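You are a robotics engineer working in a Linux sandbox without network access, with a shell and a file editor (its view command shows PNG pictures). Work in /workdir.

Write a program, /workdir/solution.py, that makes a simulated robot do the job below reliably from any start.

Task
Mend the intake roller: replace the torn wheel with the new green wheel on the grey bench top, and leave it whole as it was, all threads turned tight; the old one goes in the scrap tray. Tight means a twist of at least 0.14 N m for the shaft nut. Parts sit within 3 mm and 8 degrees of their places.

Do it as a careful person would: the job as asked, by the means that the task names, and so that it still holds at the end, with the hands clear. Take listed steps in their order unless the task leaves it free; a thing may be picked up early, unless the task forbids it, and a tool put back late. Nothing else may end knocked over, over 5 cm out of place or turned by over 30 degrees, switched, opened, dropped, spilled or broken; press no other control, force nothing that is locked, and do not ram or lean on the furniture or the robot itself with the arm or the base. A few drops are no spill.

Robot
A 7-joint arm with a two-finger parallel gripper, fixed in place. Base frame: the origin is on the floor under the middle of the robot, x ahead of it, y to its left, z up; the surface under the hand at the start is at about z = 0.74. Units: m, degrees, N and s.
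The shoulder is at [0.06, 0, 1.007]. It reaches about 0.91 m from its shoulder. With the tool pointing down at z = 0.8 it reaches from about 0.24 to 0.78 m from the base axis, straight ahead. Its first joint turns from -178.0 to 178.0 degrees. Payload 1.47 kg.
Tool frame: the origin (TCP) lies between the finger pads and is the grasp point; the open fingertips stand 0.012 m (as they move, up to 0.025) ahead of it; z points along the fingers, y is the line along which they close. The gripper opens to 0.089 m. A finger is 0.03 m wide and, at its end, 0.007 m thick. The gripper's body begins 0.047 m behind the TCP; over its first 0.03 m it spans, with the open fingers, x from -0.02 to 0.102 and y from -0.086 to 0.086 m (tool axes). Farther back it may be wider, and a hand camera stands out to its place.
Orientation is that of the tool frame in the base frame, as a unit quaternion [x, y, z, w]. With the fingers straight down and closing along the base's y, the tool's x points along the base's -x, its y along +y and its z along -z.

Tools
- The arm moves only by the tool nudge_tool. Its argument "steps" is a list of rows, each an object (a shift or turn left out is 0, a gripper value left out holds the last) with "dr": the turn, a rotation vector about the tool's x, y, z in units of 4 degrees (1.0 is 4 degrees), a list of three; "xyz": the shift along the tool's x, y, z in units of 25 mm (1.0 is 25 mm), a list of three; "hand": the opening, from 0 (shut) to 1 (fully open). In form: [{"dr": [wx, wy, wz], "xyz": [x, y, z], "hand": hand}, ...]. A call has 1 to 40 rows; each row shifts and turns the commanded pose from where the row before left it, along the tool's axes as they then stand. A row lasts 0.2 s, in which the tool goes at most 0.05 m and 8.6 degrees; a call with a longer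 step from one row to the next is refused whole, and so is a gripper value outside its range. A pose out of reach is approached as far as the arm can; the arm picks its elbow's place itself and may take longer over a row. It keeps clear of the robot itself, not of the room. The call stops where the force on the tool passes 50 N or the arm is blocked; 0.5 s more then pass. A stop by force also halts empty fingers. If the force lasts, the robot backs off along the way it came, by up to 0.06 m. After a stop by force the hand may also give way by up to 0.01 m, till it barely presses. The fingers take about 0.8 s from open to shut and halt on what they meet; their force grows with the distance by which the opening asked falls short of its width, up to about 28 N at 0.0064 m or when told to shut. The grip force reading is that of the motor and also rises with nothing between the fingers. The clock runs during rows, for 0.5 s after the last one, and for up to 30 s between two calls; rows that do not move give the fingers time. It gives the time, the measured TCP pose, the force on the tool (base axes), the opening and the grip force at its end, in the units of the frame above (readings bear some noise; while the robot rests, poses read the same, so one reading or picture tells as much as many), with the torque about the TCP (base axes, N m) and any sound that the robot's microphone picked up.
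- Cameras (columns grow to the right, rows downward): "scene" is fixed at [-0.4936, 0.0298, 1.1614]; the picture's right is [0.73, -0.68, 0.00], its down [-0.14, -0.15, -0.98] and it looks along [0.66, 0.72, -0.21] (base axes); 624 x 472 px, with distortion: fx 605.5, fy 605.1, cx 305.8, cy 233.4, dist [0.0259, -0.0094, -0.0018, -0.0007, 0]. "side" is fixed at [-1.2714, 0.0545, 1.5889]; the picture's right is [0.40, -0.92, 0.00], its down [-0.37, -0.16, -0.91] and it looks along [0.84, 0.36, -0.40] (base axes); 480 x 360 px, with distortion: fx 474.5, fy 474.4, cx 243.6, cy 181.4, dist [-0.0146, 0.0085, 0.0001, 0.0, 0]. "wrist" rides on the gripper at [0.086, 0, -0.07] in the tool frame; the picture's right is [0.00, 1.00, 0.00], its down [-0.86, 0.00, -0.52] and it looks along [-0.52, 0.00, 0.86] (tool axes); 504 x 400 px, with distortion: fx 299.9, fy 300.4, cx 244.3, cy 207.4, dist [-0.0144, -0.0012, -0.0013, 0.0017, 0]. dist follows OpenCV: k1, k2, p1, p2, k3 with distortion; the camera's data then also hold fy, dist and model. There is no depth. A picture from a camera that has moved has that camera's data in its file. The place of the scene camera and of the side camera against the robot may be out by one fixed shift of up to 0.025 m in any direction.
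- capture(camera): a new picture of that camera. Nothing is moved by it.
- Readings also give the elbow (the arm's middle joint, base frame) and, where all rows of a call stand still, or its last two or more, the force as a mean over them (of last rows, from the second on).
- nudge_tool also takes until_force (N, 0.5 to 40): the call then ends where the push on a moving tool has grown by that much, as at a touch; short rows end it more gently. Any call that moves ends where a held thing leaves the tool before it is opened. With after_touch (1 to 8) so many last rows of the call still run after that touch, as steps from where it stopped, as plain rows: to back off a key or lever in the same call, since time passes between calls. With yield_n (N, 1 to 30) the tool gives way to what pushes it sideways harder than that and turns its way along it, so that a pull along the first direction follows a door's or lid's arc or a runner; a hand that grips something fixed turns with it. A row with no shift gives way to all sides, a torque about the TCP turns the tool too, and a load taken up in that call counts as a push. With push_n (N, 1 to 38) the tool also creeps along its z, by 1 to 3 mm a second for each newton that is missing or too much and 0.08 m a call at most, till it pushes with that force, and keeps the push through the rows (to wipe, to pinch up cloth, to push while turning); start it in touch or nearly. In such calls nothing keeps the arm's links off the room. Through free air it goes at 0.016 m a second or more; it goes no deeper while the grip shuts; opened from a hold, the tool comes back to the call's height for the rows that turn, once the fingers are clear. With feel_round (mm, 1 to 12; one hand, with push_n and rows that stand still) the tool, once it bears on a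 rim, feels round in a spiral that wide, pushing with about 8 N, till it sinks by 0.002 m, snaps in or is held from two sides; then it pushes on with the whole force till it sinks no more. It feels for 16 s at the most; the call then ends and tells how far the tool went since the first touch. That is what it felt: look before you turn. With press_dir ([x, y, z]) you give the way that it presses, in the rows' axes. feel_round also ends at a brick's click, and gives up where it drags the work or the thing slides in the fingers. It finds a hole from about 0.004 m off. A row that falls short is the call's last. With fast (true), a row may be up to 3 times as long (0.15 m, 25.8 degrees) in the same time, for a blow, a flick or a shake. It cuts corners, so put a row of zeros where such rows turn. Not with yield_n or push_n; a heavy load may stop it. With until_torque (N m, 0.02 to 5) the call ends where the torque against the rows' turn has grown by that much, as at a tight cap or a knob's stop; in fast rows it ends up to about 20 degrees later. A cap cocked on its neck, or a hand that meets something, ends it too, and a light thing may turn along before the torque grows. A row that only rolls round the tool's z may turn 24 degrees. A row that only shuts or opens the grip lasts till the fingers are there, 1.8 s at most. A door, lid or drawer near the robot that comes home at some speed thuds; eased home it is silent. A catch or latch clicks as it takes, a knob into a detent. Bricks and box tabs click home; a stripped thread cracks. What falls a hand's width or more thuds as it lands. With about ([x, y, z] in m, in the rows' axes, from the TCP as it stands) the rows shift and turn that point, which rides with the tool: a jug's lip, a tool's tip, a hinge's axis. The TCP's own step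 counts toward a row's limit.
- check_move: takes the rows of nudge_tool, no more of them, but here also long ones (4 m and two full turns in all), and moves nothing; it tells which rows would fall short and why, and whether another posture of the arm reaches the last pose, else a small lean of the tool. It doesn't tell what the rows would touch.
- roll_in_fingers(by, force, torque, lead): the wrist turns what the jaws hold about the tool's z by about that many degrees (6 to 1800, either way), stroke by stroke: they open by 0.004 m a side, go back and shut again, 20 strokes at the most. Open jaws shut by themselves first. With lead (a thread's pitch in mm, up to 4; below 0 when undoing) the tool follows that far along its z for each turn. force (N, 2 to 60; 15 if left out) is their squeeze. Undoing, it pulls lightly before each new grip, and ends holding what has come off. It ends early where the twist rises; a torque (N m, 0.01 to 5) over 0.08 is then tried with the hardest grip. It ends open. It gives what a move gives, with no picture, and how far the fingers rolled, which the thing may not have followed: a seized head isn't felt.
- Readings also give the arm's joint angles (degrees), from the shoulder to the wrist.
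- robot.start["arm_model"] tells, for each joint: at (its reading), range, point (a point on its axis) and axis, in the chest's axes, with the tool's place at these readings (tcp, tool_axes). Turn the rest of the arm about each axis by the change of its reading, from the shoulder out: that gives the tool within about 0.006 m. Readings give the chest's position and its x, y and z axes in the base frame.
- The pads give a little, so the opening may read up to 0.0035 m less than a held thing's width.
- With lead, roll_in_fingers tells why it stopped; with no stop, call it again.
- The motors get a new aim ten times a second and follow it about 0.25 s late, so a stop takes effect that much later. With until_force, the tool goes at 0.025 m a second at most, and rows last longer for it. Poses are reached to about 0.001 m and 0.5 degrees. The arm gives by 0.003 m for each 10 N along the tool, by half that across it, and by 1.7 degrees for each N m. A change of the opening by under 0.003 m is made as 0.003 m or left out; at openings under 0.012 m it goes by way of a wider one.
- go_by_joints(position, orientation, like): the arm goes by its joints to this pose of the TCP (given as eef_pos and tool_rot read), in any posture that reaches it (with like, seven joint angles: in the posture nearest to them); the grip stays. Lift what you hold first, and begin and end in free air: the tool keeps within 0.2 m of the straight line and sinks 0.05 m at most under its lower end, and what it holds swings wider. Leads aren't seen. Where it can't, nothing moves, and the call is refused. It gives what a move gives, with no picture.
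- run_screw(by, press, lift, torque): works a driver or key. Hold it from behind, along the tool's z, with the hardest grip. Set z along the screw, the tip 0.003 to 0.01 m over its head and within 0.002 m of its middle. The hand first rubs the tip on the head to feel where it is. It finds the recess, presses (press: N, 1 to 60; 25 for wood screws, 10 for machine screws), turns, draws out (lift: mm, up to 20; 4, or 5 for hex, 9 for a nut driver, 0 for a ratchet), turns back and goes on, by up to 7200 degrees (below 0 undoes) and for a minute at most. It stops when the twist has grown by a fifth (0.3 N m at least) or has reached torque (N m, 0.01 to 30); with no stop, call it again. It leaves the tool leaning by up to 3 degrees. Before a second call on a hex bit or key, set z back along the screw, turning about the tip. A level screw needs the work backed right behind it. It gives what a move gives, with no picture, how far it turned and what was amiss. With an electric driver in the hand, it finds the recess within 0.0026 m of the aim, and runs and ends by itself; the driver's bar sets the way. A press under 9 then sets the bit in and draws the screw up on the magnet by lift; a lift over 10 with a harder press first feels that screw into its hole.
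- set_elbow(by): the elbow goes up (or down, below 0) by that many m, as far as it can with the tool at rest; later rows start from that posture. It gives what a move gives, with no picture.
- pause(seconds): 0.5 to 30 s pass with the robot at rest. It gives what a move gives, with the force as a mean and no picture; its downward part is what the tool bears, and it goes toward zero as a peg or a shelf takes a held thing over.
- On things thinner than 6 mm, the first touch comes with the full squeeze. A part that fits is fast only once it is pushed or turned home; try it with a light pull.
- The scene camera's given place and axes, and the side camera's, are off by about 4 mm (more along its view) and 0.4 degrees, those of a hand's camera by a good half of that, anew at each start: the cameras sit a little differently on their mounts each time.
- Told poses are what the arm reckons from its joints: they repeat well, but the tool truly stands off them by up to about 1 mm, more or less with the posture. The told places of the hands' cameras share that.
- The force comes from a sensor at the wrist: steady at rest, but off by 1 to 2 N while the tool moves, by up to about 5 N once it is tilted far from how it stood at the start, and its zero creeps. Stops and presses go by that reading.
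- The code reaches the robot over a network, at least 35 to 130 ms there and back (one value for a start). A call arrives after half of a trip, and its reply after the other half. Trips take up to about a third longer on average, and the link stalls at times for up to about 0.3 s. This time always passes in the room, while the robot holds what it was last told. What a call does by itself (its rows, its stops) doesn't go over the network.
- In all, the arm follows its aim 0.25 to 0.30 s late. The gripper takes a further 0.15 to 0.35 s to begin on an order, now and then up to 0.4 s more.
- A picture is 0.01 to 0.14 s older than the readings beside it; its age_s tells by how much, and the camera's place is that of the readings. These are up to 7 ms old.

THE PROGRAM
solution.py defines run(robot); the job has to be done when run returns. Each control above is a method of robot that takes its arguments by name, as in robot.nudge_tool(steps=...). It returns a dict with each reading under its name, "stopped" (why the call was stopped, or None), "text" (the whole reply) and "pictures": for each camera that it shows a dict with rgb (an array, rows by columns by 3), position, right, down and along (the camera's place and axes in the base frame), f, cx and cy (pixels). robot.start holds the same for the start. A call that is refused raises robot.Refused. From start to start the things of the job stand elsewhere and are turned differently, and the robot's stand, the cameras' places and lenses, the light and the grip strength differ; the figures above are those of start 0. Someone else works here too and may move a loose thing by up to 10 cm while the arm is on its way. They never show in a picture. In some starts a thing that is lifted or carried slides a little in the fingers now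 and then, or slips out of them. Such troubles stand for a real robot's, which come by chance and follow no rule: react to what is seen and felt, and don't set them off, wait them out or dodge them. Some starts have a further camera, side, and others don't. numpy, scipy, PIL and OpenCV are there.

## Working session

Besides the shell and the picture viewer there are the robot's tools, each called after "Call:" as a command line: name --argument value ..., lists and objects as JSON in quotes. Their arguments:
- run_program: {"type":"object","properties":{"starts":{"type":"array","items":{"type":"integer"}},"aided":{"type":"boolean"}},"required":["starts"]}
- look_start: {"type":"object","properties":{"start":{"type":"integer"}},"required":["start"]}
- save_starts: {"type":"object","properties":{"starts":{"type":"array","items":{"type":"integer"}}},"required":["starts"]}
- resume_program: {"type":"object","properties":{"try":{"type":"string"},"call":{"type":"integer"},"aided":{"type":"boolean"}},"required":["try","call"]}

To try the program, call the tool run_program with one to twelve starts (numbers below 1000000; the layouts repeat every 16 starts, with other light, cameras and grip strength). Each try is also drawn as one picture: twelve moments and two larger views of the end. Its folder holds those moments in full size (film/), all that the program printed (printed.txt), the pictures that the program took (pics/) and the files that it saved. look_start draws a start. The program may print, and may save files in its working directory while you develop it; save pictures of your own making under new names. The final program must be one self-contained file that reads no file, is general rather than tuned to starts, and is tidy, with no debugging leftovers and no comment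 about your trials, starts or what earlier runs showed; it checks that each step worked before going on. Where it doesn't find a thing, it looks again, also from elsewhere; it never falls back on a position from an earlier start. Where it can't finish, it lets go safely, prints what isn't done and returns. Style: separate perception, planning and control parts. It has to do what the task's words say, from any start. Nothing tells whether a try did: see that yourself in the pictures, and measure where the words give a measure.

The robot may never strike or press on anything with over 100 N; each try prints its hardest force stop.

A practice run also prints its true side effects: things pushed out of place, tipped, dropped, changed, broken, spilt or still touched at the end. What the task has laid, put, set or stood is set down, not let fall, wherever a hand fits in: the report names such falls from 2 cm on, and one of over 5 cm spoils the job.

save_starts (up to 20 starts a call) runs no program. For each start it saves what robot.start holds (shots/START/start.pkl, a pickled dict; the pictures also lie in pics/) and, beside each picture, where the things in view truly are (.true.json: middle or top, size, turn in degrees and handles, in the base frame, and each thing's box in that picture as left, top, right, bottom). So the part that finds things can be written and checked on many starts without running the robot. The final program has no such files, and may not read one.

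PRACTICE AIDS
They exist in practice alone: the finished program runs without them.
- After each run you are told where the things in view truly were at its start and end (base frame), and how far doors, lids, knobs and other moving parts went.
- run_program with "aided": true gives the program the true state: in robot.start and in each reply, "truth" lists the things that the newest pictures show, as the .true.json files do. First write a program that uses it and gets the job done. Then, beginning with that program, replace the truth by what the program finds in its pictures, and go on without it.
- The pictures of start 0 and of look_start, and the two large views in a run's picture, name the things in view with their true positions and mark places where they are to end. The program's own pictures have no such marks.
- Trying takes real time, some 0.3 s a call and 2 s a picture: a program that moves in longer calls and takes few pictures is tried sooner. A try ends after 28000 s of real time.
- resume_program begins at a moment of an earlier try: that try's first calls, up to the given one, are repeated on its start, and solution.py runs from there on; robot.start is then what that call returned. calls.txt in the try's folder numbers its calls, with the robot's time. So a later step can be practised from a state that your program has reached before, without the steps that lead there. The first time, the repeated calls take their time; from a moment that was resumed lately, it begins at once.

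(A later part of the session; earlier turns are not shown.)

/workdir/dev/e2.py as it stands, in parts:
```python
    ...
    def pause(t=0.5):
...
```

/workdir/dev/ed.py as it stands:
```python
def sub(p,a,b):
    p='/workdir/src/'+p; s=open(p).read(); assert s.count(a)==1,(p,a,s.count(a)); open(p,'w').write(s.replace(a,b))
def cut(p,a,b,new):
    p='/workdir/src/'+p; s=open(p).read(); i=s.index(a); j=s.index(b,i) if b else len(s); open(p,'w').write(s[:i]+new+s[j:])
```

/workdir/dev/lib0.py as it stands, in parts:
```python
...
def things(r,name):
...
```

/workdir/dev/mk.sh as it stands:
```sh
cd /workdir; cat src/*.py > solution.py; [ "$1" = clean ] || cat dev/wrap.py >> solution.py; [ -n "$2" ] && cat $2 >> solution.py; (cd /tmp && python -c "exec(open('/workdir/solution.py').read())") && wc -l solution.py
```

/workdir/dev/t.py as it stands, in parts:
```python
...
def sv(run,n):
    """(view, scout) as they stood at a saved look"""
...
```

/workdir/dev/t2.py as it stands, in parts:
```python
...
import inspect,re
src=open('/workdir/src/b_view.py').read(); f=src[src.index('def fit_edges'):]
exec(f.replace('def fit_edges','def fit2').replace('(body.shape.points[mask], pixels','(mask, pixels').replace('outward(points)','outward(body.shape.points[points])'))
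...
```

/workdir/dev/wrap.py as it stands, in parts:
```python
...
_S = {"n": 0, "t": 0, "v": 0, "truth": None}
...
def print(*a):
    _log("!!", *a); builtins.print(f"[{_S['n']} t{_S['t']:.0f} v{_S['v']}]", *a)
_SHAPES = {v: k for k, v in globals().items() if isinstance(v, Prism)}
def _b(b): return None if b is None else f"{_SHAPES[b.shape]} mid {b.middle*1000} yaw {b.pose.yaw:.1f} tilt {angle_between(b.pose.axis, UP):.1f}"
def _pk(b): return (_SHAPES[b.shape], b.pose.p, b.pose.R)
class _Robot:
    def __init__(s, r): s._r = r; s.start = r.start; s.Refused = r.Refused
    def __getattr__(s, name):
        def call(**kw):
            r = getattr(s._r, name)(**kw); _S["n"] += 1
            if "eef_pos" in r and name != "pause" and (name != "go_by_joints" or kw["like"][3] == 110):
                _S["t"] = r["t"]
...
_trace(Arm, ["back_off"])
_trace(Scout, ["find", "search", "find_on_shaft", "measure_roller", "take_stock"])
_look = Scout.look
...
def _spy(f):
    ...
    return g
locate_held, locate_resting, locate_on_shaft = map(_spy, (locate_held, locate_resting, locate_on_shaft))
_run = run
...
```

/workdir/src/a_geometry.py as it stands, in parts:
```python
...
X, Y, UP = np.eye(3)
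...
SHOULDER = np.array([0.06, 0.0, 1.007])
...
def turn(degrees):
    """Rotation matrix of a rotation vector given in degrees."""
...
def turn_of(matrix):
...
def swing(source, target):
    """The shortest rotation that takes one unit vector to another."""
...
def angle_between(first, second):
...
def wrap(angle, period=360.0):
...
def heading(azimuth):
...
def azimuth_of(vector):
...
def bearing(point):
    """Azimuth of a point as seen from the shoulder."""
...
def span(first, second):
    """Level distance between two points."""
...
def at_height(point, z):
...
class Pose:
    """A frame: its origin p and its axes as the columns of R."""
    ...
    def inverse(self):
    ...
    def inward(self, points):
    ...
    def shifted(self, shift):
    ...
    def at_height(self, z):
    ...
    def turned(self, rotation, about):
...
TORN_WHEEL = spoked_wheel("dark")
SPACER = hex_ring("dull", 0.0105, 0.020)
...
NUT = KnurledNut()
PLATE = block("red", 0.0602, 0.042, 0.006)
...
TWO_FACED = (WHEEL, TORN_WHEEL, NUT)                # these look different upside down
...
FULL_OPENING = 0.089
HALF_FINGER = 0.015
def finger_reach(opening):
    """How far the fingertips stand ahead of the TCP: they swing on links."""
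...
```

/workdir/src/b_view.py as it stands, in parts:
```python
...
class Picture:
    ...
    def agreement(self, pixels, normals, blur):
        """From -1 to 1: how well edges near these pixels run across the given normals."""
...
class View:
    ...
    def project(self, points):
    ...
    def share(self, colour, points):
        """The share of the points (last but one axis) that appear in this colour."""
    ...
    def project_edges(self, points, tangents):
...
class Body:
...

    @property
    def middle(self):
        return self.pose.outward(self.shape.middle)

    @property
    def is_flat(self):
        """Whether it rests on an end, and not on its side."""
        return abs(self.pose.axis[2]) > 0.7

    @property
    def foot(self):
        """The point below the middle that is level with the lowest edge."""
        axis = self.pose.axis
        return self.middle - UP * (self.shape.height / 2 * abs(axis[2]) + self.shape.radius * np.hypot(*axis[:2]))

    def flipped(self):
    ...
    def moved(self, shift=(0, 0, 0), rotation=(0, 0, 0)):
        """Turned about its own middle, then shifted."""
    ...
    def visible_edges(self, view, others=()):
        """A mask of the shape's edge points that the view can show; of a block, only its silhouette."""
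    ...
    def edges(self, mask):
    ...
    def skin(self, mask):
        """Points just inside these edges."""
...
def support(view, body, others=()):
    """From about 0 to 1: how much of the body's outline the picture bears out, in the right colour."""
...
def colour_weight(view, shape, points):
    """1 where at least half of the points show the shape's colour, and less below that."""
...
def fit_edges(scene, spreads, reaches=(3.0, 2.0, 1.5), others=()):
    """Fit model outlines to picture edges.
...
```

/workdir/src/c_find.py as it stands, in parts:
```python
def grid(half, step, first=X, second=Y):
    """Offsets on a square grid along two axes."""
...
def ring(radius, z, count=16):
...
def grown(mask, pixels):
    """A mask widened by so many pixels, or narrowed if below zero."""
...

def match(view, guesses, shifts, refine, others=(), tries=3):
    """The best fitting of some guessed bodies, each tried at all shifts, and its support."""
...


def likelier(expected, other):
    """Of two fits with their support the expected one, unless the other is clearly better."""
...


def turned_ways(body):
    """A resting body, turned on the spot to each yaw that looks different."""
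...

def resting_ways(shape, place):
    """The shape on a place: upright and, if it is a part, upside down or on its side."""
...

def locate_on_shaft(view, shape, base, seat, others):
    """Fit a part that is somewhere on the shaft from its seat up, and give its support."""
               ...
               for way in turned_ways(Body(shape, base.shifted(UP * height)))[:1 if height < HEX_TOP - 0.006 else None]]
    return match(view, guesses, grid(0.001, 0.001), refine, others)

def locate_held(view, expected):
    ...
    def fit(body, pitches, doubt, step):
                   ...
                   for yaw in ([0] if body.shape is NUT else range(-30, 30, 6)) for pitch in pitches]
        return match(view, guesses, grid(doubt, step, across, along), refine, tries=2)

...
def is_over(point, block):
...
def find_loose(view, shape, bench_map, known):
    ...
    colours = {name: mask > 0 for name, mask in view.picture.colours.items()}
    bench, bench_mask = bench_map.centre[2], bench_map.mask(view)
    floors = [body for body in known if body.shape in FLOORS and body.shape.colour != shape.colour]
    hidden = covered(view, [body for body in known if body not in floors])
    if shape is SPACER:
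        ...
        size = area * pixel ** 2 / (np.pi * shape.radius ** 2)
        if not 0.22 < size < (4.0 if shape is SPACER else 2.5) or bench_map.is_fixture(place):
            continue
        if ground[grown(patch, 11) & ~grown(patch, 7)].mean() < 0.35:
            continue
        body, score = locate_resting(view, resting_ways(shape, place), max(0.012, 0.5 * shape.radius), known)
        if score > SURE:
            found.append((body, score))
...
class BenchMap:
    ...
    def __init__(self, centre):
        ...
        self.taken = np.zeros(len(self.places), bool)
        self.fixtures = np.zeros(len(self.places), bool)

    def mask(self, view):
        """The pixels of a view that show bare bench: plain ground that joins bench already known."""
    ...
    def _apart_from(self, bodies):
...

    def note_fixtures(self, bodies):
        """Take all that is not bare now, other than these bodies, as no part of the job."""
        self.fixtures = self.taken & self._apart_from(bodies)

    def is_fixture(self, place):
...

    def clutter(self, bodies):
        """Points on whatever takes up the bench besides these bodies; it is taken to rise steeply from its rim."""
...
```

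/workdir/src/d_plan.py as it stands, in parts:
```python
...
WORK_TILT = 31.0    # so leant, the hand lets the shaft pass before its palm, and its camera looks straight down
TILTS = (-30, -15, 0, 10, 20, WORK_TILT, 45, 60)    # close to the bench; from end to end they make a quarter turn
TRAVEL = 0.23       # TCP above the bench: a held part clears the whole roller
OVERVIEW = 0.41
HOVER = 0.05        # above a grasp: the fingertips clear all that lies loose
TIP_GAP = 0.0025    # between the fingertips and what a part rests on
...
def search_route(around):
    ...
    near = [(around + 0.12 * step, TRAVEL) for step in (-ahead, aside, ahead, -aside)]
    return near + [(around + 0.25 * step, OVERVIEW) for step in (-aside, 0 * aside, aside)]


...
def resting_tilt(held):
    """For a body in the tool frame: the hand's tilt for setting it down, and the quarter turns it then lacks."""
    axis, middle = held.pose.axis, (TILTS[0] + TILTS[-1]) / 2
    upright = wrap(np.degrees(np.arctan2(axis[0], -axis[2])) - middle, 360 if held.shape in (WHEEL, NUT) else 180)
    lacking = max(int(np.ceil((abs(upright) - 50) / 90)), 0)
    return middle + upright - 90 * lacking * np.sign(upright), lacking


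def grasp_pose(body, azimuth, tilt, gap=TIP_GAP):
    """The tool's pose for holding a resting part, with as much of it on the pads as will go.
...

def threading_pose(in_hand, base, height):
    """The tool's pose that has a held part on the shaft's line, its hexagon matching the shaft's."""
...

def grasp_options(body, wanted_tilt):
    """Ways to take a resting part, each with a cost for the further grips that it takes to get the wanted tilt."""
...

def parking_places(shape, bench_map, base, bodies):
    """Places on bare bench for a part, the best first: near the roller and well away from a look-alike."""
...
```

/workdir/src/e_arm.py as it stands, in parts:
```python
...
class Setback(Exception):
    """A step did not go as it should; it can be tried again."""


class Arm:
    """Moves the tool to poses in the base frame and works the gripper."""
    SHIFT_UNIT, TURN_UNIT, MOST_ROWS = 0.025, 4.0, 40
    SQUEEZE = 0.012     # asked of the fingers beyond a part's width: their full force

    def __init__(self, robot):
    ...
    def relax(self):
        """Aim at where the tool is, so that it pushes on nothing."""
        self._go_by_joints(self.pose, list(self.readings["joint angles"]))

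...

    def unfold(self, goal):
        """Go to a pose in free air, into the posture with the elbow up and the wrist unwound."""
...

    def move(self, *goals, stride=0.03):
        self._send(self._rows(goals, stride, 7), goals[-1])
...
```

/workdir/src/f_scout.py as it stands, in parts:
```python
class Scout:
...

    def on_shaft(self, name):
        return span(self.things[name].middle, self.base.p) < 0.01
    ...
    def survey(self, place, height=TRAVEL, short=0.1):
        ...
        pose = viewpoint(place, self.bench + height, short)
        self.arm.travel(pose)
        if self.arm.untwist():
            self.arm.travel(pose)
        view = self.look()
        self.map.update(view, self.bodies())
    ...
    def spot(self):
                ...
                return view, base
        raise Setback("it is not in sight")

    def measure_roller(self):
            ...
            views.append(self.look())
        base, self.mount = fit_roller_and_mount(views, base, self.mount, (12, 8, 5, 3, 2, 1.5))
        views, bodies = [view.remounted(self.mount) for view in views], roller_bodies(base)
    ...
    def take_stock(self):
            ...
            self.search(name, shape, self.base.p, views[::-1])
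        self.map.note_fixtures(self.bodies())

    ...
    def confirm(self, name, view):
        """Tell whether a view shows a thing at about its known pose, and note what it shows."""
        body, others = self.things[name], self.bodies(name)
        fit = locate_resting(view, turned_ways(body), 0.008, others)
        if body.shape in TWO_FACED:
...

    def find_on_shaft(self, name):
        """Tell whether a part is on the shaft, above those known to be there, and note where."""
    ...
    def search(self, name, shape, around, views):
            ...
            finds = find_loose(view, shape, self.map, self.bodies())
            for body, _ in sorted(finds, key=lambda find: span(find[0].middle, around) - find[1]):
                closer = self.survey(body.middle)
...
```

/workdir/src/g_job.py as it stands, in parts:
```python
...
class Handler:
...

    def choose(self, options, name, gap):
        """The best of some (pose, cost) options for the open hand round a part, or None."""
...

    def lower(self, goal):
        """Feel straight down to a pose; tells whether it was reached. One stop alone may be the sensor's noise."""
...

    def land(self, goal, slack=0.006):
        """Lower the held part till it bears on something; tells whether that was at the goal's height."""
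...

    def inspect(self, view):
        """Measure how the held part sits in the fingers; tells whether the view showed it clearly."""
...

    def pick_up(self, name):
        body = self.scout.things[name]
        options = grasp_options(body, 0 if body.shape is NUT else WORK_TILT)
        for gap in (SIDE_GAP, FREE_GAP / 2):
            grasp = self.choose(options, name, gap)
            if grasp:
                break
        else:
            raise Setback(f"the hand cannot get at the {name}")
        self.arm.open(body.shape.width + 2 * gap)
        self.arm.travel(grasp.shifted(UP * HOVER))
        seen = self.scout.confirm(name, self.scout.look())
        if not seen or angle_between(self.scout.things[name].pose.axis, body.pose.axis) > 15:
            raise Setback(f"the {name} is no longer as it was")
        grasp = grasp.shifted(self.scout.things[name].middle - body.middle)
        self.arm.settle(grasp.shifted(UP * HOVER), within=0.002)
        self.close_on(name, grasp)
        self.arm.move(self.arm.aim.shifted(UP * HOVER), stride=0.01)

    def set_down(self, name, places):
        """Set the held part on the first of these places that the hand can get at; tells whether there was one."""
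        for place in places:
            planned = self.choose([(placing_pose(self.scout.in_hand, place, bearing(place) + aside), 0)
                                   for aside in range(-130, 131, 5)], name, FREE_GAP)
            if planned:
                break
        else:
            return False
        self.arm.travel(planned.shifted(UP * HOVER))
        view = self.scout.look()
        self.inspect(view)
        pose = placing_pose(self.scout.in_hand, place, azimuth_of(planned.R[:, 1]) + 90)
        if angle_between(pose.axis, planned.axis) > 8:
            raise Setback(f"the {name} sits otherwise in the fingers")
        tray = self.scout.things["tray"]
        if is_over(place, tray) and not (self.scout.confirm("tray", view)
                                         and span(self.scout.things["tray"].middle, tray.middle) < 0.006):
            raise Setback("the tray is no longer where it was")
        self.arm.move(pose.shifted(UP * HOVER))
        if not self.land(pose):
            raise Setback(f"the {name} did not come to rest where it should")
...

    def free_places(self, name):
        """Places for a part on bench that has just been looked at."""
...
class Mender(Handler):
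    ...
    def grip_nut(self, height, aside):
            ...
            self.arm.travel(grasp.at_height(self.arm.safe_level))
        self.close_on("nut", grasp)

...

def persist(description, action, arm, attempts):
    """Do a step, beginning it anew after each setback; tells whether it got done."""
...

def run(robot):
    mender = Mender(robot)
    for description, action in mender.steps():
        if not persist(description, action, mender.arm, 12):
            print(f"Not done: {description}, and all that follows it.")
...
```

```bash
cd /workdir && cp -r src dev/src_013 && cat > dev/e7.py <<'E'
from ed import *
# ---- body
sub('b_view.py','''        """Whether it rests on an end, and not on its side."""
        return abs(self.pose.axis[2]) > 0.7

    @property
    def foot(self):
        """The point below the middle that is level with the lowest edge."""
        axis = self.pose.axis
        return self.middle - UP * (self.shape.height / 2 * abs(axis[2]) + self.shape.radius * np.hypot(*axis[:2]))
''','''        """Whether it rests on an end."""
        return abs(self.pose.axis[2]) > 0.98

    @property
    def is_on_side(self):
        return abs(self.pose.axis[2]) < 0.15

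    def width_along(self, direction):
        along = min(abs(self.pose.axis @ direction), 1.0)
        return self.shape.height * along + self.shape.width * np.sqrt(1 - along ** 2)

    @property
    def foot(self):
        """The point below the middle that is level with the lowest edge."""
        return self.middle - UP * self.width_along(UP) / 2

    def resting_on(self, place):
        return self.moved(place - self.foot)
''')
# ---- match over several views
cut('c_find.py','def match(view','def likelier','''def shifted_support(view, body, shifts, others):
    """A quick, rough support of a body at each of the shifts."""
    shown = np.flatnonzero(body.visible_edges(view, others))
    if len(shown) < 12:
        return np.zeros(len(shifts))
    shown = shown[::1 + len(shown) // 170]
    points, tangents = body.edges(shown)
    normals = view.project_edges(points, tangents)[1]
    return (view.picture.agreement(view.project(points + shifts[:, None]), normals, 1.0).mean(axis=1)
            * colour_weight(view, body.shape, body.skin(shown[::3]) + shifts[:, None]))


def match(views, guesses, shifts, refine, others=(), tries=3):
    """The best fitting of some guessed bodies, each tried at all shifts, and its support in the views."""
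    ranked = []
    for body in guesses:
        scores = sum(shifted_support(view, body, shifts, others) for view in views)
        ranked.append((scores.max(), body.moved(shifts[scores.argmax()])))
    ranked.sort(key=lambda entry: -entry[0])
    fitted = [refine(body) for score, body in ranked[:tries] if score > 0]
    return max(((body, np.mean([support(view, body, others) for view in views])) for body in fitted),
               key=lambda entry: entry[1], default=(None, 0.0))


''')
cut('c_find.py','def resting_ways','def locate_on_shaft','''def leaning_ways(upright, leans):
    """An upright body, leant on the spot by each of these angles toward any side."""
    return [upright.moved(rotation=heading(azimuth) * lean).resting_on(upright.foot)
            for lean in leans for azimuth in range(0, 360, 15)]


def locate_resting(views, guesses, doubt, others=()):
    """Fit a thing at rest, which is within `doubt` of one of the guesses, and give its support."""
    def refine(body):
        def placed(x):
            return body.moved(rotation=x[3:]).resting_on(body.foot + x[:3])
        reaches = (2.5, 1.5) if body.shape.is_round else (16, 8, 3, 1.5)
        rocking = 0.01 if body.is_flat or body.is_on_side else 10
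        return placed(fit_edges(lambda x: [(view, [placed(x)]) for view in views],
                                [0.004, 0.004, 0.0003, rocking, rocking, 5], reaches, others))

    pixel = np.linalg.norm(guesses[0].middle - views[-1].camera.p) / views[-1].picture.matrix[0, 0]
    return match(views, guesses, grid(doubt, 1.5 * pixel), refine, others)


def locate_any_way(views, shape, place, doubt, others):
    """Fit a thing near a place, where a part may stand on either end, lie on its side or lean on something."""
    def fit(guesses):
        return locate_resting(views, guesses, doubt, others)

    upright = Body(shape, Pose.upright(place))
    fits = [fit(turned_ways(upright))]
    if not shape.is_round:
        return fits[0]
    if shape in TWO_FACED:
        fits.append(fit(turned_ways(upright.flipped())))
    fits.append(fit(leaning_ways(upright, [90])))
    leans = [25, 45, 68, 112, 135, 155] if shape is NUT else [25, 45, 68]
    return likelier(max(fits, key=lambda entry: entry[1]), fit(leaning_ways(upright, leans)))


''')
sub('c_find.py','return match(view, guesses, grid(0.001','return match([view], guesses, grid(0.001')
sub('c_find.py','return match(view, guesses, grid(doubt, step','return match([view], guesses, grid(doubt, step')
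sub('c_find.py','''    bench, bench_mask = bench_map.centre[2], bench_map.mask(view)
''','''    bench, bench_mask = bench_map.centre[2], bench_map.mask(view)
    by_colour = shape not in (SPACER, TORN_WHEEL)
''')
sub('c_find.py','''        if ground[grown(patch, 11) & ~grown(patch, 7)].mean() < 0.35:
            continue
        body, score = locate_resting(view, resting_ways(shape, place), max(0.012, 0.5 * shape.radius), known)
''','''        if ground[grown(patch, 20) & ~grown(patch, 12)].mean() < (0.15 if by_colour else 0.3):
            continue
        body, score = locate_any_way([view], shape, place, max(0.012, 0.5 * shape.radius), known)
''')
# ---- planning
sub('d_plan.py','''    return near + [(around + 0.25 * step, OVERVIEW) for step in (-aside, 0 * aside, aside)]
''','''    return near + [(SHOULDER + 0.62 * heading(bearing(around) + step), OVERVIEW) for step in (0, -25, 25, -50, 50)]


def side_views(place):
    """Poses from which the camera sees a place aslant, each with a cost: the closer the better."""
    return [(Pose(place + UP * height + 0.6 * (height - 0.09) * heading(azimuth), tool_axes(azimuth, 0)), 60 * height)
            for height in (0.09, 0.14, TRAVEL) for azimuth in bearing(place) + np.arange(-120, 121, 30)]
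''')
sub('d_plan.py','''    axis, middle = held.pose.axis, (TILTS[0] + TILTS[-1]) / 2
''','''    axis, middle = held.pose.axis, (TILTS[0] + TILTS[-1]) / 2
    if abs(axis[1]) > 0.7:
        return middle, 2
''')
cut('d_plan.py','def grasp_pose','def threading_pose','''def finger_depth(width, tilt):
    """How far the fingers' lowest corner is below the TCP."""
    return HALF_FINGER * np.sin(np.radians(abs(tilt))) + finger_reach(width) * np.cos(np.radians(tilt))


def grasp_pose(body, azimuth, tilt, gap=TIP_GAP):
    """The tool's pose for holding a resting part, with as much of it on the pads as will go.

    If the part is to be set down a quarter turn on, the fingertips reach just past its future underside.
    """
    axes = tool_axes(azimuth, tilt)
    sin, cos = np.sin(np.radians(abs(tilt))), np.cos(np.radians(tilt))
    if abs(resting_tilt(Body(body.shape, Pose(body.pose.p, axes.T @ body.pose.R)))[0] - tilt) > 45:
        past_corner = 2 * HALF_FINGER * cos - body.width_along(heading(azimuth)) / 2 - 0.002
    else:
        past_corner = min(0.94 * body.shape.height * (cos ** 2 - 0.5) / max(sin * cos, 1e-3), HALF_FINGER * cos)
    width = body.width_along(axes[:, 1])
    ahead = np.sign(tilt) * (finger_reach(width) * sin - HALF_FINGER * cos + past_corner)
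    return Pose(body.foot + UP * (finger_depth(width, tilt) + gap) - ahead * heading(azimuth), axes)


def placing_pose(held, place, azimuth):
    """The tool's pose that has a held part resting on a place, with the hand toward the azimuth."""
    pose = Pose(np.zeros(3), tool_axes(azimuth, resting_tilt(held)[0]))
    return pose.shifted(place - Body(held.shape, pose @ held.pose).foot)


def landing_pose(held, place, azimuth):
    """As placing_pose, but no lower than where the fingertips meet the floor."""
    pose = placing_pose(held, place, azimuth)
    return pose.at_height(max(pose.p[2], place[2] + finger_depth(held.width_along(Y), resting_tilt(held)[0])))


''')
cut('d_plan.py','def grasp_options','def parking_places','''def grasp_options(body, azimuths, offsets):
    """Ways to take a resting part, each with a cost for the further grips that it takes to mount it."""
    wanted_tilt = 0 if body.shape is NUT else WORK_TILT
    options = []
    for azimuth, tilt, gap, offset in itertools.product(azimuths, TILTS, (TIP_GAP, TIP_GAP + PLATE.height), offsets):
        pose = grasp_pose(body, azimuth, tilt, gap).shifted(offset * heading(azimuth))
        later_tilt, lacking = resting_tilt(Body(body.shape, pose.inverse() @ body.pose))
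        amiss = abs(later_tilt - wanted_tilt)
        if offset * tilt == 0:
            options.append((pose, 10 * lacking + 2.5 * (amiss > 3 or gap > TIP_GAP) + amiss / 60
                            + 200 * gap + 1000 * abs(offset)))
    return options


def grasp_plans(body):
    """Sets of grasp options from the roomiest down, each with the width between the pads and the gap beside it."""
    if body.is_flat:
        grips = [(bearing(body.middle) + np.arange(-130, 131, 10), body.shape.width)]
    else:
        grips = [(azimuth_of(body.pose.axis) + np.array([0, 180]), body.shape.width)]
    if body.is_on_side:
        grips.append((azimuth_of(body.pose.axis) + np.array([-90, 90]), body.shape.height))
    for azimuths, width in grips:
        yield grasp_options(body, azimuths, [0]), width, SIDE_GAP
    for azimuths, width in grips:
        yield grasp_options(body, azimuths, [0, -0.005, 0.005, -0.01, 0.01]), width, FREE_GAP / 2


''')
# ---- arm
sub('e_arm.py','''    """A step did not go as it should; it can be tried again."""
''','''    """A step did not go as it should; it can be tried again."""
    weight = 1


class NotInSight(Setback):
    """A whole search has been in vain."""
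    weight = 6
''')
cut('e_arm.py','    def unfold','    def move(','''    def _pose_at(self, angles):
        """The tool's pose at these joint angles."""
        model = self.robot.start["arm_model"]
        pose = Pose(np.array(model["tcp"]), Rotation.from_matrix(np.transpose(model["tool_axes"])).as_matrix())
        for angle, at, axis, point in reversed(list(zip(angles, model["at"], model["axis"], model["point"]))):
            pose = pose.turned(turn(np.array(axis) * (angle - at)), np.array(point))
        return Pose(np.array(self.readings["chest position"]), np.transpose(self.readings["chest axes"])) @ pose

    def unfold(self, goal):
        """Go to a pose in free air, into the posture with the elbow up and the wrist unwound."""
        self._go_by_joints(goal, [float(bearing(goal.p)), *self.UNFOLDED])

    def untwist(self):
        """Rise and unfold, a little at a time, if the forearm has rolled over; tells whether it had."""
        twisted = abs(self.joints[4]) > 80
        if twisted:
            self.move(self.aim.at_height(max(self.aim.p[2], self.safe_level + 0.05)))
            for angles in np.linspace(self.joints, [bearing(self.aim.p), *self.UNFOLDED], 8)[1:]:
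                pose = self._pose_at(angles)
                self._go_by_joints(pose.at_height(max(pose.p[2], self.safe_level + 0.05)), angles.tolist())
        return twisted

    def raise_elbow(self):
        if abs(self.joints[2]) > 20:
            self.readings = self.robot.set_elbow(by=0.1)

''')
sub('e_arm.py','''    SQUEEZE = 0.012 ''','''    UNFOLDED = (0, 0, 110, 0, 45, 0)    # the joints after the first
    SQUEEZE = 0.012 ''')
sub('e_arm.py','''    @property
    def twist(self):''','''    @property
    def joints(self):
        return list(self.readings["joint angles"])

    @property
    def twist(self):''')
sub('e_arm.py','self._go_by_joints(self.pose, list(self.readings["joint angles"]))','self._go_by_joints(self.pose, self.joints)')
# ---- scout
sub('f_scout.py','''    def on_shaft(self, name):''','''    def free_pose(self, options, opening, name):
        """The best of some (pose, cost) options at which the hand touches nothing but that thing, or None."""
        poses = ranked_poses(options, opening, self.obstacles(name), self.bench)
        return next(filter(self.arm.reaches, poses[:40]), None)

    def on_shaft(self, name):''')
sub('f_scout.py','''            self.arm.travel(pose)
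        view = self.look()
''','''            self.arm.travel(pose)
        self.arm.raise_elbow()
        view = self.look()
''')
sub('f_scout.py','raise Setback("it is not in sight")','raise NotInSight("it is not in sight")')
sub('f_scout.py','(12, 8, 5, 3, 2, 1.5))','(12, 8, 5, 3, 2, 1.5) * 2)')
cut('f_scout.py','''        body, others = self.things[name], self.bodies(name)
        fit =''','    def find_on_shaft','''        return self.note(name, *locate_resting([view], turned_ways(self.things[name]), 0.008, self.bodies(name)))

    def study(self, name, find):
        """Look at a find from above and, if it is a part, from the side; tells whether it is borne out."""
        def note_from(views, body):
            return self.note(name, *locate_any_way(views, body.shape, body.foot, max(0.008, 0.4 * body.shape.radius),
                                                   self.bodies(name)))

        above = self.survey(find.middle)
        if note_from([above], find) and find.shape.is_round:
            self.arm.open(find.shape.width + 2 * SIDE_GAP)
            pose = self.free_pose(side_views(self.things[name].foot), self.arm.opening, None)
            if pose:
                self.arm.travel(pose)
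                note_from([above, self.look()], self.things[name])
        return name not in self.missing

''')
cut('f_scout.py','''            for body, _ in sorted(finds''',None,'''            finds.sort(key=lambda find: span(find[0].middle, around) - find[1])
            if any(self.study(name, body) for body, _ in finds):
                return
        self.doubted.clear()
        raise NotInSight(f"the {name} is not in sight")
''')
# ---- job
cut('g_job.py','    def choose(','    def lower(','')
cut('g_job.py','    def land(','    def inspect(','''    def land(self, goal):
        """Lower the held part till it bears on something; tells whether that was at about the goal's height."""
        if self.lower(goal.shifted(UP * 0.006)):
            for _ in range(2):
                if self.arm.pose.p[2] > goal.p[2] + 0.001:
                    self.arm.feel(goal.shifted(-UP * 0.025), 3.5, 0.0012)
        return abs(self.arm.pose.p[2] - goal.p[2]) < 0.018

    def close_on(self, name, grasp, width):
        """Go down round a part with the open hand and grip it; the pads centre it and set it square to them."""
        body = self.scout.things[name]
        reached = self.lower(grasp.shifted(UP * 0.001))
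        if reached:
            self.arm.settle(grasp)
        if not reached or not self.arm.grip(width):
            self.scout.doubt(name)
            raise Setback(f"the fingers did not close on the {name}")
        closing, axis = self.arm.pose.R[:, 1], body.pose.axis
        square = axis - (axis @ closing) * closing if width == body.shape.width else (axis @ closing) * closing
        self.scout.attach(name, body.moved(-self.arm.pose.inward(body.middle)[1] * closing,
                                           turn_of(swing(axis, square / np.linalg.norm(square)))))

    def release(self, name, body):
        """Let go of a part that now rests as this body, and draw the hand up."""
        self.scout.held = None
        self.scout.things[name] = body
        self.arm.open(self.arm.opening + 2 * FREE_GAP)
        self.arm.move(self.arm.aim.shifted(UP * HOVER), stride=0.01)

''')
cut('g_job.py','    def pick_up(','    def free_places(','''    def pick_up(self, name):
        body = self.scout.things[name]
        for options, width, gap in grasp_plans(body):
            grasp = self.scout.free_pose(options, width + 2 * gap, name)
            if grasp:
                break
        else:
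            self.scout.missing.add(name)
            raise Setback(f"the hand cannot get at the {name}")
        self.arm.open(width + 2 * gap)
        self.arm.travel(grasp.shifted(UP * HOVER))
        seen = self.scout.confirm(name, self.scout.look())
        if not seen or abs(self.scout.things[name].pose.axis @ body.pose.axis) < 0.96:
            raise Setback(f"the {name} is no longer as it was")
        grasp = grasp.shifted(self.scout.things[name].middle - body.middle)
        self.arm.settle(grasp.shifted(UP * HOVER), within=0.002)
        self.close_on(name, grasp, width)
        self.arm.move(self.arm.aim.shifted(UP * HOVER), stride=0.01)

    def set_down(self, name, places):
        """Set the held part on the first of these places that the hand can get at; tells whether there was one."""
        opening = self.arm.opening + 2 * FREE_GAP
        for place in places:
            planned = self.scout.free_pose([(landing_pose(self.scout.in_hand, place, bearing(place) + aside), 0)
                                            for aside in range(-130, 131, 5)], opening, name)
            if planned:
                break
        else:
            return False
        self.arm.travel(planned.shifted(UP * HOVER))
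        view = self.scout.look()
        self.inspect(view)
        pose = landing_pose(self.scout.in_hand, place, azimuth_of(planned.R[:, 1]) + 90)
        if angle_between(pose.axis, planned.axis) > 8 and not self.scout.free_pose([(pose, 0)], opening, name):
            raise Setback(f"the {name} sits otherwise in the fingers")
        tray = self.scout.things["tray"]
        if is_over(place, tray) and not (self.scout.confirm("tray", view)
                                         and span(self.scout.things["tray"].middle, tray.middle) < 0.006):
            raise Setback("the tray is no longer where it was")
        self.arm.move(pose.shifted(UP * HOVER))
        if not self.land(pose):
            raise Setback(f"the {name} did not come to rest where it should")
        self.release(name, Body(self.scout.in_hand.shape, pose @ self.scout.in_hand.pose).resting_on(place))
        if not self.scout.confirm(name, self.scout.look()):
            raise Setback(f"the {name} is not seen where it was set down")
        return True

''')
sub('g_job.py','''        self.close_on(name, grasp)
        clear''','''        self.close_on(name, grasp, body.shape.width)
        clear''')
sub('g_job.py','self.close_on("nut", grasp)','self.close_on("nut", grasp, NUT.width)')
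cut('g_job.py','def persist','def run(','''def persist(description, action, arm, patience):
    """Do a step, beginning it anew after each setback; tells whether it got done."""
    spent = 0
    while spent < patience:
        try:
            if spent:
                arm.back_off()
            action()
            return True
        except (Setback, arm.robot.Refused) as setback:
            print(f"Trying to {description}: {setback}.")
            spent += getattr(setback, "weight", 1)
    return False


''')
sub('g_job.py','mender.arm, 12)','mender.arm, 24)')
E
cd dev && python e7.py && cd .. && python - <<'E'
p='/workdir/dev/wrap.py'; s=open(p).read()
s=s.replace('''            r = getattr(s._r, name)(**kw); _S["n"] += 1
''','''            r = _inject(s._r, name, kw) or getattr(s._r, name)(**kw); _S["n"] += 1
''')
s=s.replace('''class _Robot:''','''_INJ = {"rate": 0.0, "left": 0, "rng": None, "salt": 0, "only": None}
def _inject(robot, name, kw):
    m = _S.get("mender")
    if not _INJ["left"] or name != "nudge_tool" or m is None or m.arm.load is None or "push_n" in kw or "xyz" not in kw["steps"][0]: return None
    if _INJ["rng"] is None: _INJ["rng"] = np.random.default_rng(int(abs(sum(robot.start["pictures"]["wrist"]["position"])) * 1e6 + robot.start["pictures"]["wrist"]["f"] * 100) + _INJ["salt"])
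    if _INJ["only"] and m.scout.held not in _INJ["only"]: return None
    rows = kw["steps"]
    for k, row in enumerate(rows):
        if _INJ["rng"].random() < _INJ["rate"] * np.linalg.norm(row["xyz"]) * 0.025:
            if k:
                r = robot.nudge_tool(**{**kw, "steps": rows[:k]})
                if r["stopped"]: return r
                _S["n"] += 1
            _INJ["left"] -= 1; w = m.arm.load
            robot.nudge_tool(steps=[{**r, "hand": (w + 0.007) / FULL_OPENING} for r in (rows[k:k + 4] if "until_force" not in kw else [{}])]); robot.pause(seconds=0.5)
            r = dict(robot.nudge_tool(steps=[{"hand": (w - Arm.SQUEEZE) / FULL_OPENING}])); _S["n"] += 2
            print("INJECT", m.scout.held, np.array(r["eef_pos"]) * 1000); r["stopped"] = "stopped in row: injected drop"
            return r
_init = Mender.__init__
def _init2(self, robot): _init(self, robot); _S["mender"] = self
Mender.__init__ = _init2
class _Robot:''')
s=s.replace('''"find", "search",''','''"find", "search", "study",''')
s=s.replace('''locate_held, locate_resting, locate_on_shaft = map(_spy, (locate_held, locate_resting, locate_on_shaft))''','''locate_held, locate_any_way, locate_on_shaft = map(_spy, (locate_held, locate_any_way, locate_on_shaft))
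_confirm = Scout.confirm
def _confirm2(self, name, view):
    global locate_resting
    keep = locate_resting; locate_resting = _spy(keep)
    try: return _confirm(self, name, view)
    finally: locate_resting = keep
Scout.confirm = _confirm2''')
s=s.replace('''yaw {b.pose.yaw:.1f} tilt {angle_between(b.pose.axis, UP):.1f}"''','''yaw {b.pose.yaw if b.is_flat else azimuth_of(b.pose.axis):.0f} tilt {angle_between(b.pose.axis, UP):.0f}"''')
s=s.replace('''builtins.print(f"[{_S['n']} t{_S['t']:.0f} v{_S['v']}]", *a)''','''builtins.print(f"[{_S['n']} v{_S['v']}]", *[str(x).replace("Trying to ", "").replace("the ", "") for x in a])''')
open(p,'w').write(s)
E
echo '_INJ.update(rate=1.1, left=4, salt=0)' > dev/inj.py; sh dev/mk.sh dev dev/inj.py
cat > dev/t10.py <<'E'
exec(open('/workdir/dev/t.py').read())
def show(run,ns,name,tn):
    vs=[sv(run,n)[0] for n in ns]; S=sv(run,ns[-1])[1]; shape=S.things[name].shape
    T=min([t for t in S.truth if t['name']==tn],key=lambda t:t['centre'][2]); t0=time.time()
    for views in (vs[:1],vs):
        b,s=locate_any_way(views,shape,at_height(T['centre'],S.bench),0.008,S.bodies(name))
        print(run,len(views),tn,'d',(b.middle-T['centre'])*1000,'tilt %.0f az %.0f'%(angle_between(b.pose.axis,UP),azimuth_of(b.pose.axis)),'true',T.get('tilt'),'s%.2f'%s,'%.1fs'%(time.time()-t0))
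show('013_start19',(32,33),'upper spacer','hex spacer')
show('013_start31',(40,41),'nut','shaft nut')
show('013_start29',(41,42),'nut','shaft nut')
show('013_start31',(37,38),'nut','shaft nut')
show('013_start18',(56,57),'nut','shaft nut')
show('013_start18',(56,57),'nut','guard nut')
show('013_start18',(91,92),'nut','shaft nut')
E
python dev/t10.py
```

```text
1851 solution.py
013_start19 1 hex spacer d [-0.29  1.11  1.07] tilt 76 az 90 true 90 s0.49 0.9s
013_start19 2 hex spacer d [-0.91  0.73  1.48] tilt 74 az 90 true 90 s0.46 3.2s
013_start31 1 shaft nut d [ 0.48 -0.13  1.43] tilt 0 az 4 true 180 s0.73 1.7s
013_start31 2 shaft nut d [ 0.54 -0.09  1.35] tilt 0 az 10 true 180 s0.50 6.6s
013_start29 1 shaft nut d [-0.01 -0.05  0.01] tilt 0 az 104 true 180 s0.62 1.7s
013_start29 2 shaft nut d [-0.86  0.79  0.3 ] tilt 180 az 147 true 180 s0.45 6.6s
013_start31 1 shaft nut d [ 0.47 -0.53  1.44] tilt 0 az 174 true 0 s0.63 1.6s
013_start31 2 shaft nut d [ 0.25 -0.06  1.76] tilt 0 az 93 true 0 s0.56 6.3s
013_start18 1 shaft nut d [-0.15  2.15  1.45] tilt 47 az -87 true 145 s0.50 1.7s
013_start18 2 shaft nut d [ 0.32 -0.56  0.77] tilt 142 az 91 true 145 s0.42 5.8s
013_start18 1 guard nut d [ 4.71 -2.79 -2.95] tilt 42 az 152 true 0 s0.42 1.6s
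013_start18 2 guard nut d [ 3.62 -3.27 -3.27] tilt 38 az 155 true 0 s0.39 6.1s
013_start18 1 shaft nut d [ 0.01 -1.25  0.04] tilt 90 az 134 true 90 s0.41 1.6s
013_start18 2 shaft nut d [-0.35 -0.86  0.45] tilt 90 az 135 true 90 s0.41 5.8s
```

```bash
cd /workdir/dev && cat > e7.py <<'E'
from ed import *
sub('c_find.py','''each tried at all shifts, and its support in the views."""''','''each tried at all shifts, and its support in the last view."""''')
sub('c_find.py','''    return max(((body, np.mean([support(view, body, others) for view in views])) for body in fitted),
               key=lambda entry: entry[1], default=(None, 0.0))''','''    return max(((body, support(views[-1], body, others)) for body in fitted), key=lambda entry: entry[1],
               default=(None, 0.0))''')
sub('c_find.py','''        if not 0.22 < size < (4.0 if shape is SPACER else 2.5) or bench_map.is_fixture(place):
            continue
''','''        if not 0.22 < size < (4.0 if shape is SPACER else 2.5):
            continue
        if bench_map.is_fixture(place) or by_colour and bench_map.is_old_colour(place, shape.colour):
            continue
''')
sub('c_find.py','''        self.fixtures = np.zeros(len(self.places), bool)
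''','''        self.fixtures = np.zeros(len(self.places), bool)
        self.first_views = []
''')
sub('c_find.py','''    def note_fixtures(self, bodies):
        """Take all that is not bare now, other than these bodies, as no part of the job."""
        self.fixtures = self.taken & self._apart_from(bodies)
''','''    def note_fixtures(self, bodies, views):
        """Take all that is not bare now, other than these bodies, as no part of the job."""
        self.fixtures, self.first_views = self.taken & self._apart_from(bodies), views
''')
sub('c_find.py','''    def clutter(''','''    def is_old_colour(self, place, colour):
        """Tell whether a fixture had this colour at this place from the first."""
        patch = place + np.concatenate([ring(0.006, z) for z in (0.01, 0.02)])
        return (self.fixtures[span(self.places, place) < 0.008].any()
                and any(view.share(colour, patch) > 0.3 for view in self.first_views))

    def clutter(''')
sub('f_scout.py','note_fixtures(self.bodies())','note_fixtures(self.bodies(), views)')
E
python e7.py; cd ..; python dev/t10.py | grep ' 2 '; sh dev/mk.sh dev dev/inj.py
```

```text
013_start19 2 hex spacer d [-1.04  0.16 -1.03] tilt 90 az -90 true 90 s0.45 3.2s
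013_start31 2 shaft nut d [ 0.55 -0.11  1.57] tilt 180 az 151 true 180 s0.46 6.4s
013_start29 2 shaft nut d [-0.86  0.79  0.3 ] tilt 180 az 147 true 180 s0.50 6.8s
013_start31 2 shaft nut d [ 0.25 -0.06  1.76] tilt 0 az 93 true 0 s0.51 6.3s
013_start18 2 shaft nut d [ 0.32 -0.56  0.77] tilt 142 az 91 true 145 s0.44 5.9s
013_start18 2 guard nut d [ -1.81  -1.18 -10.13] tilt 0 az 160 true 0 s0.37 6.1s
013_start18 2 shaft nut d [-0.35 -0.86  0.45] tilt 90 az 135 true 90 s0.42 6.0s
1860 solution.py
```

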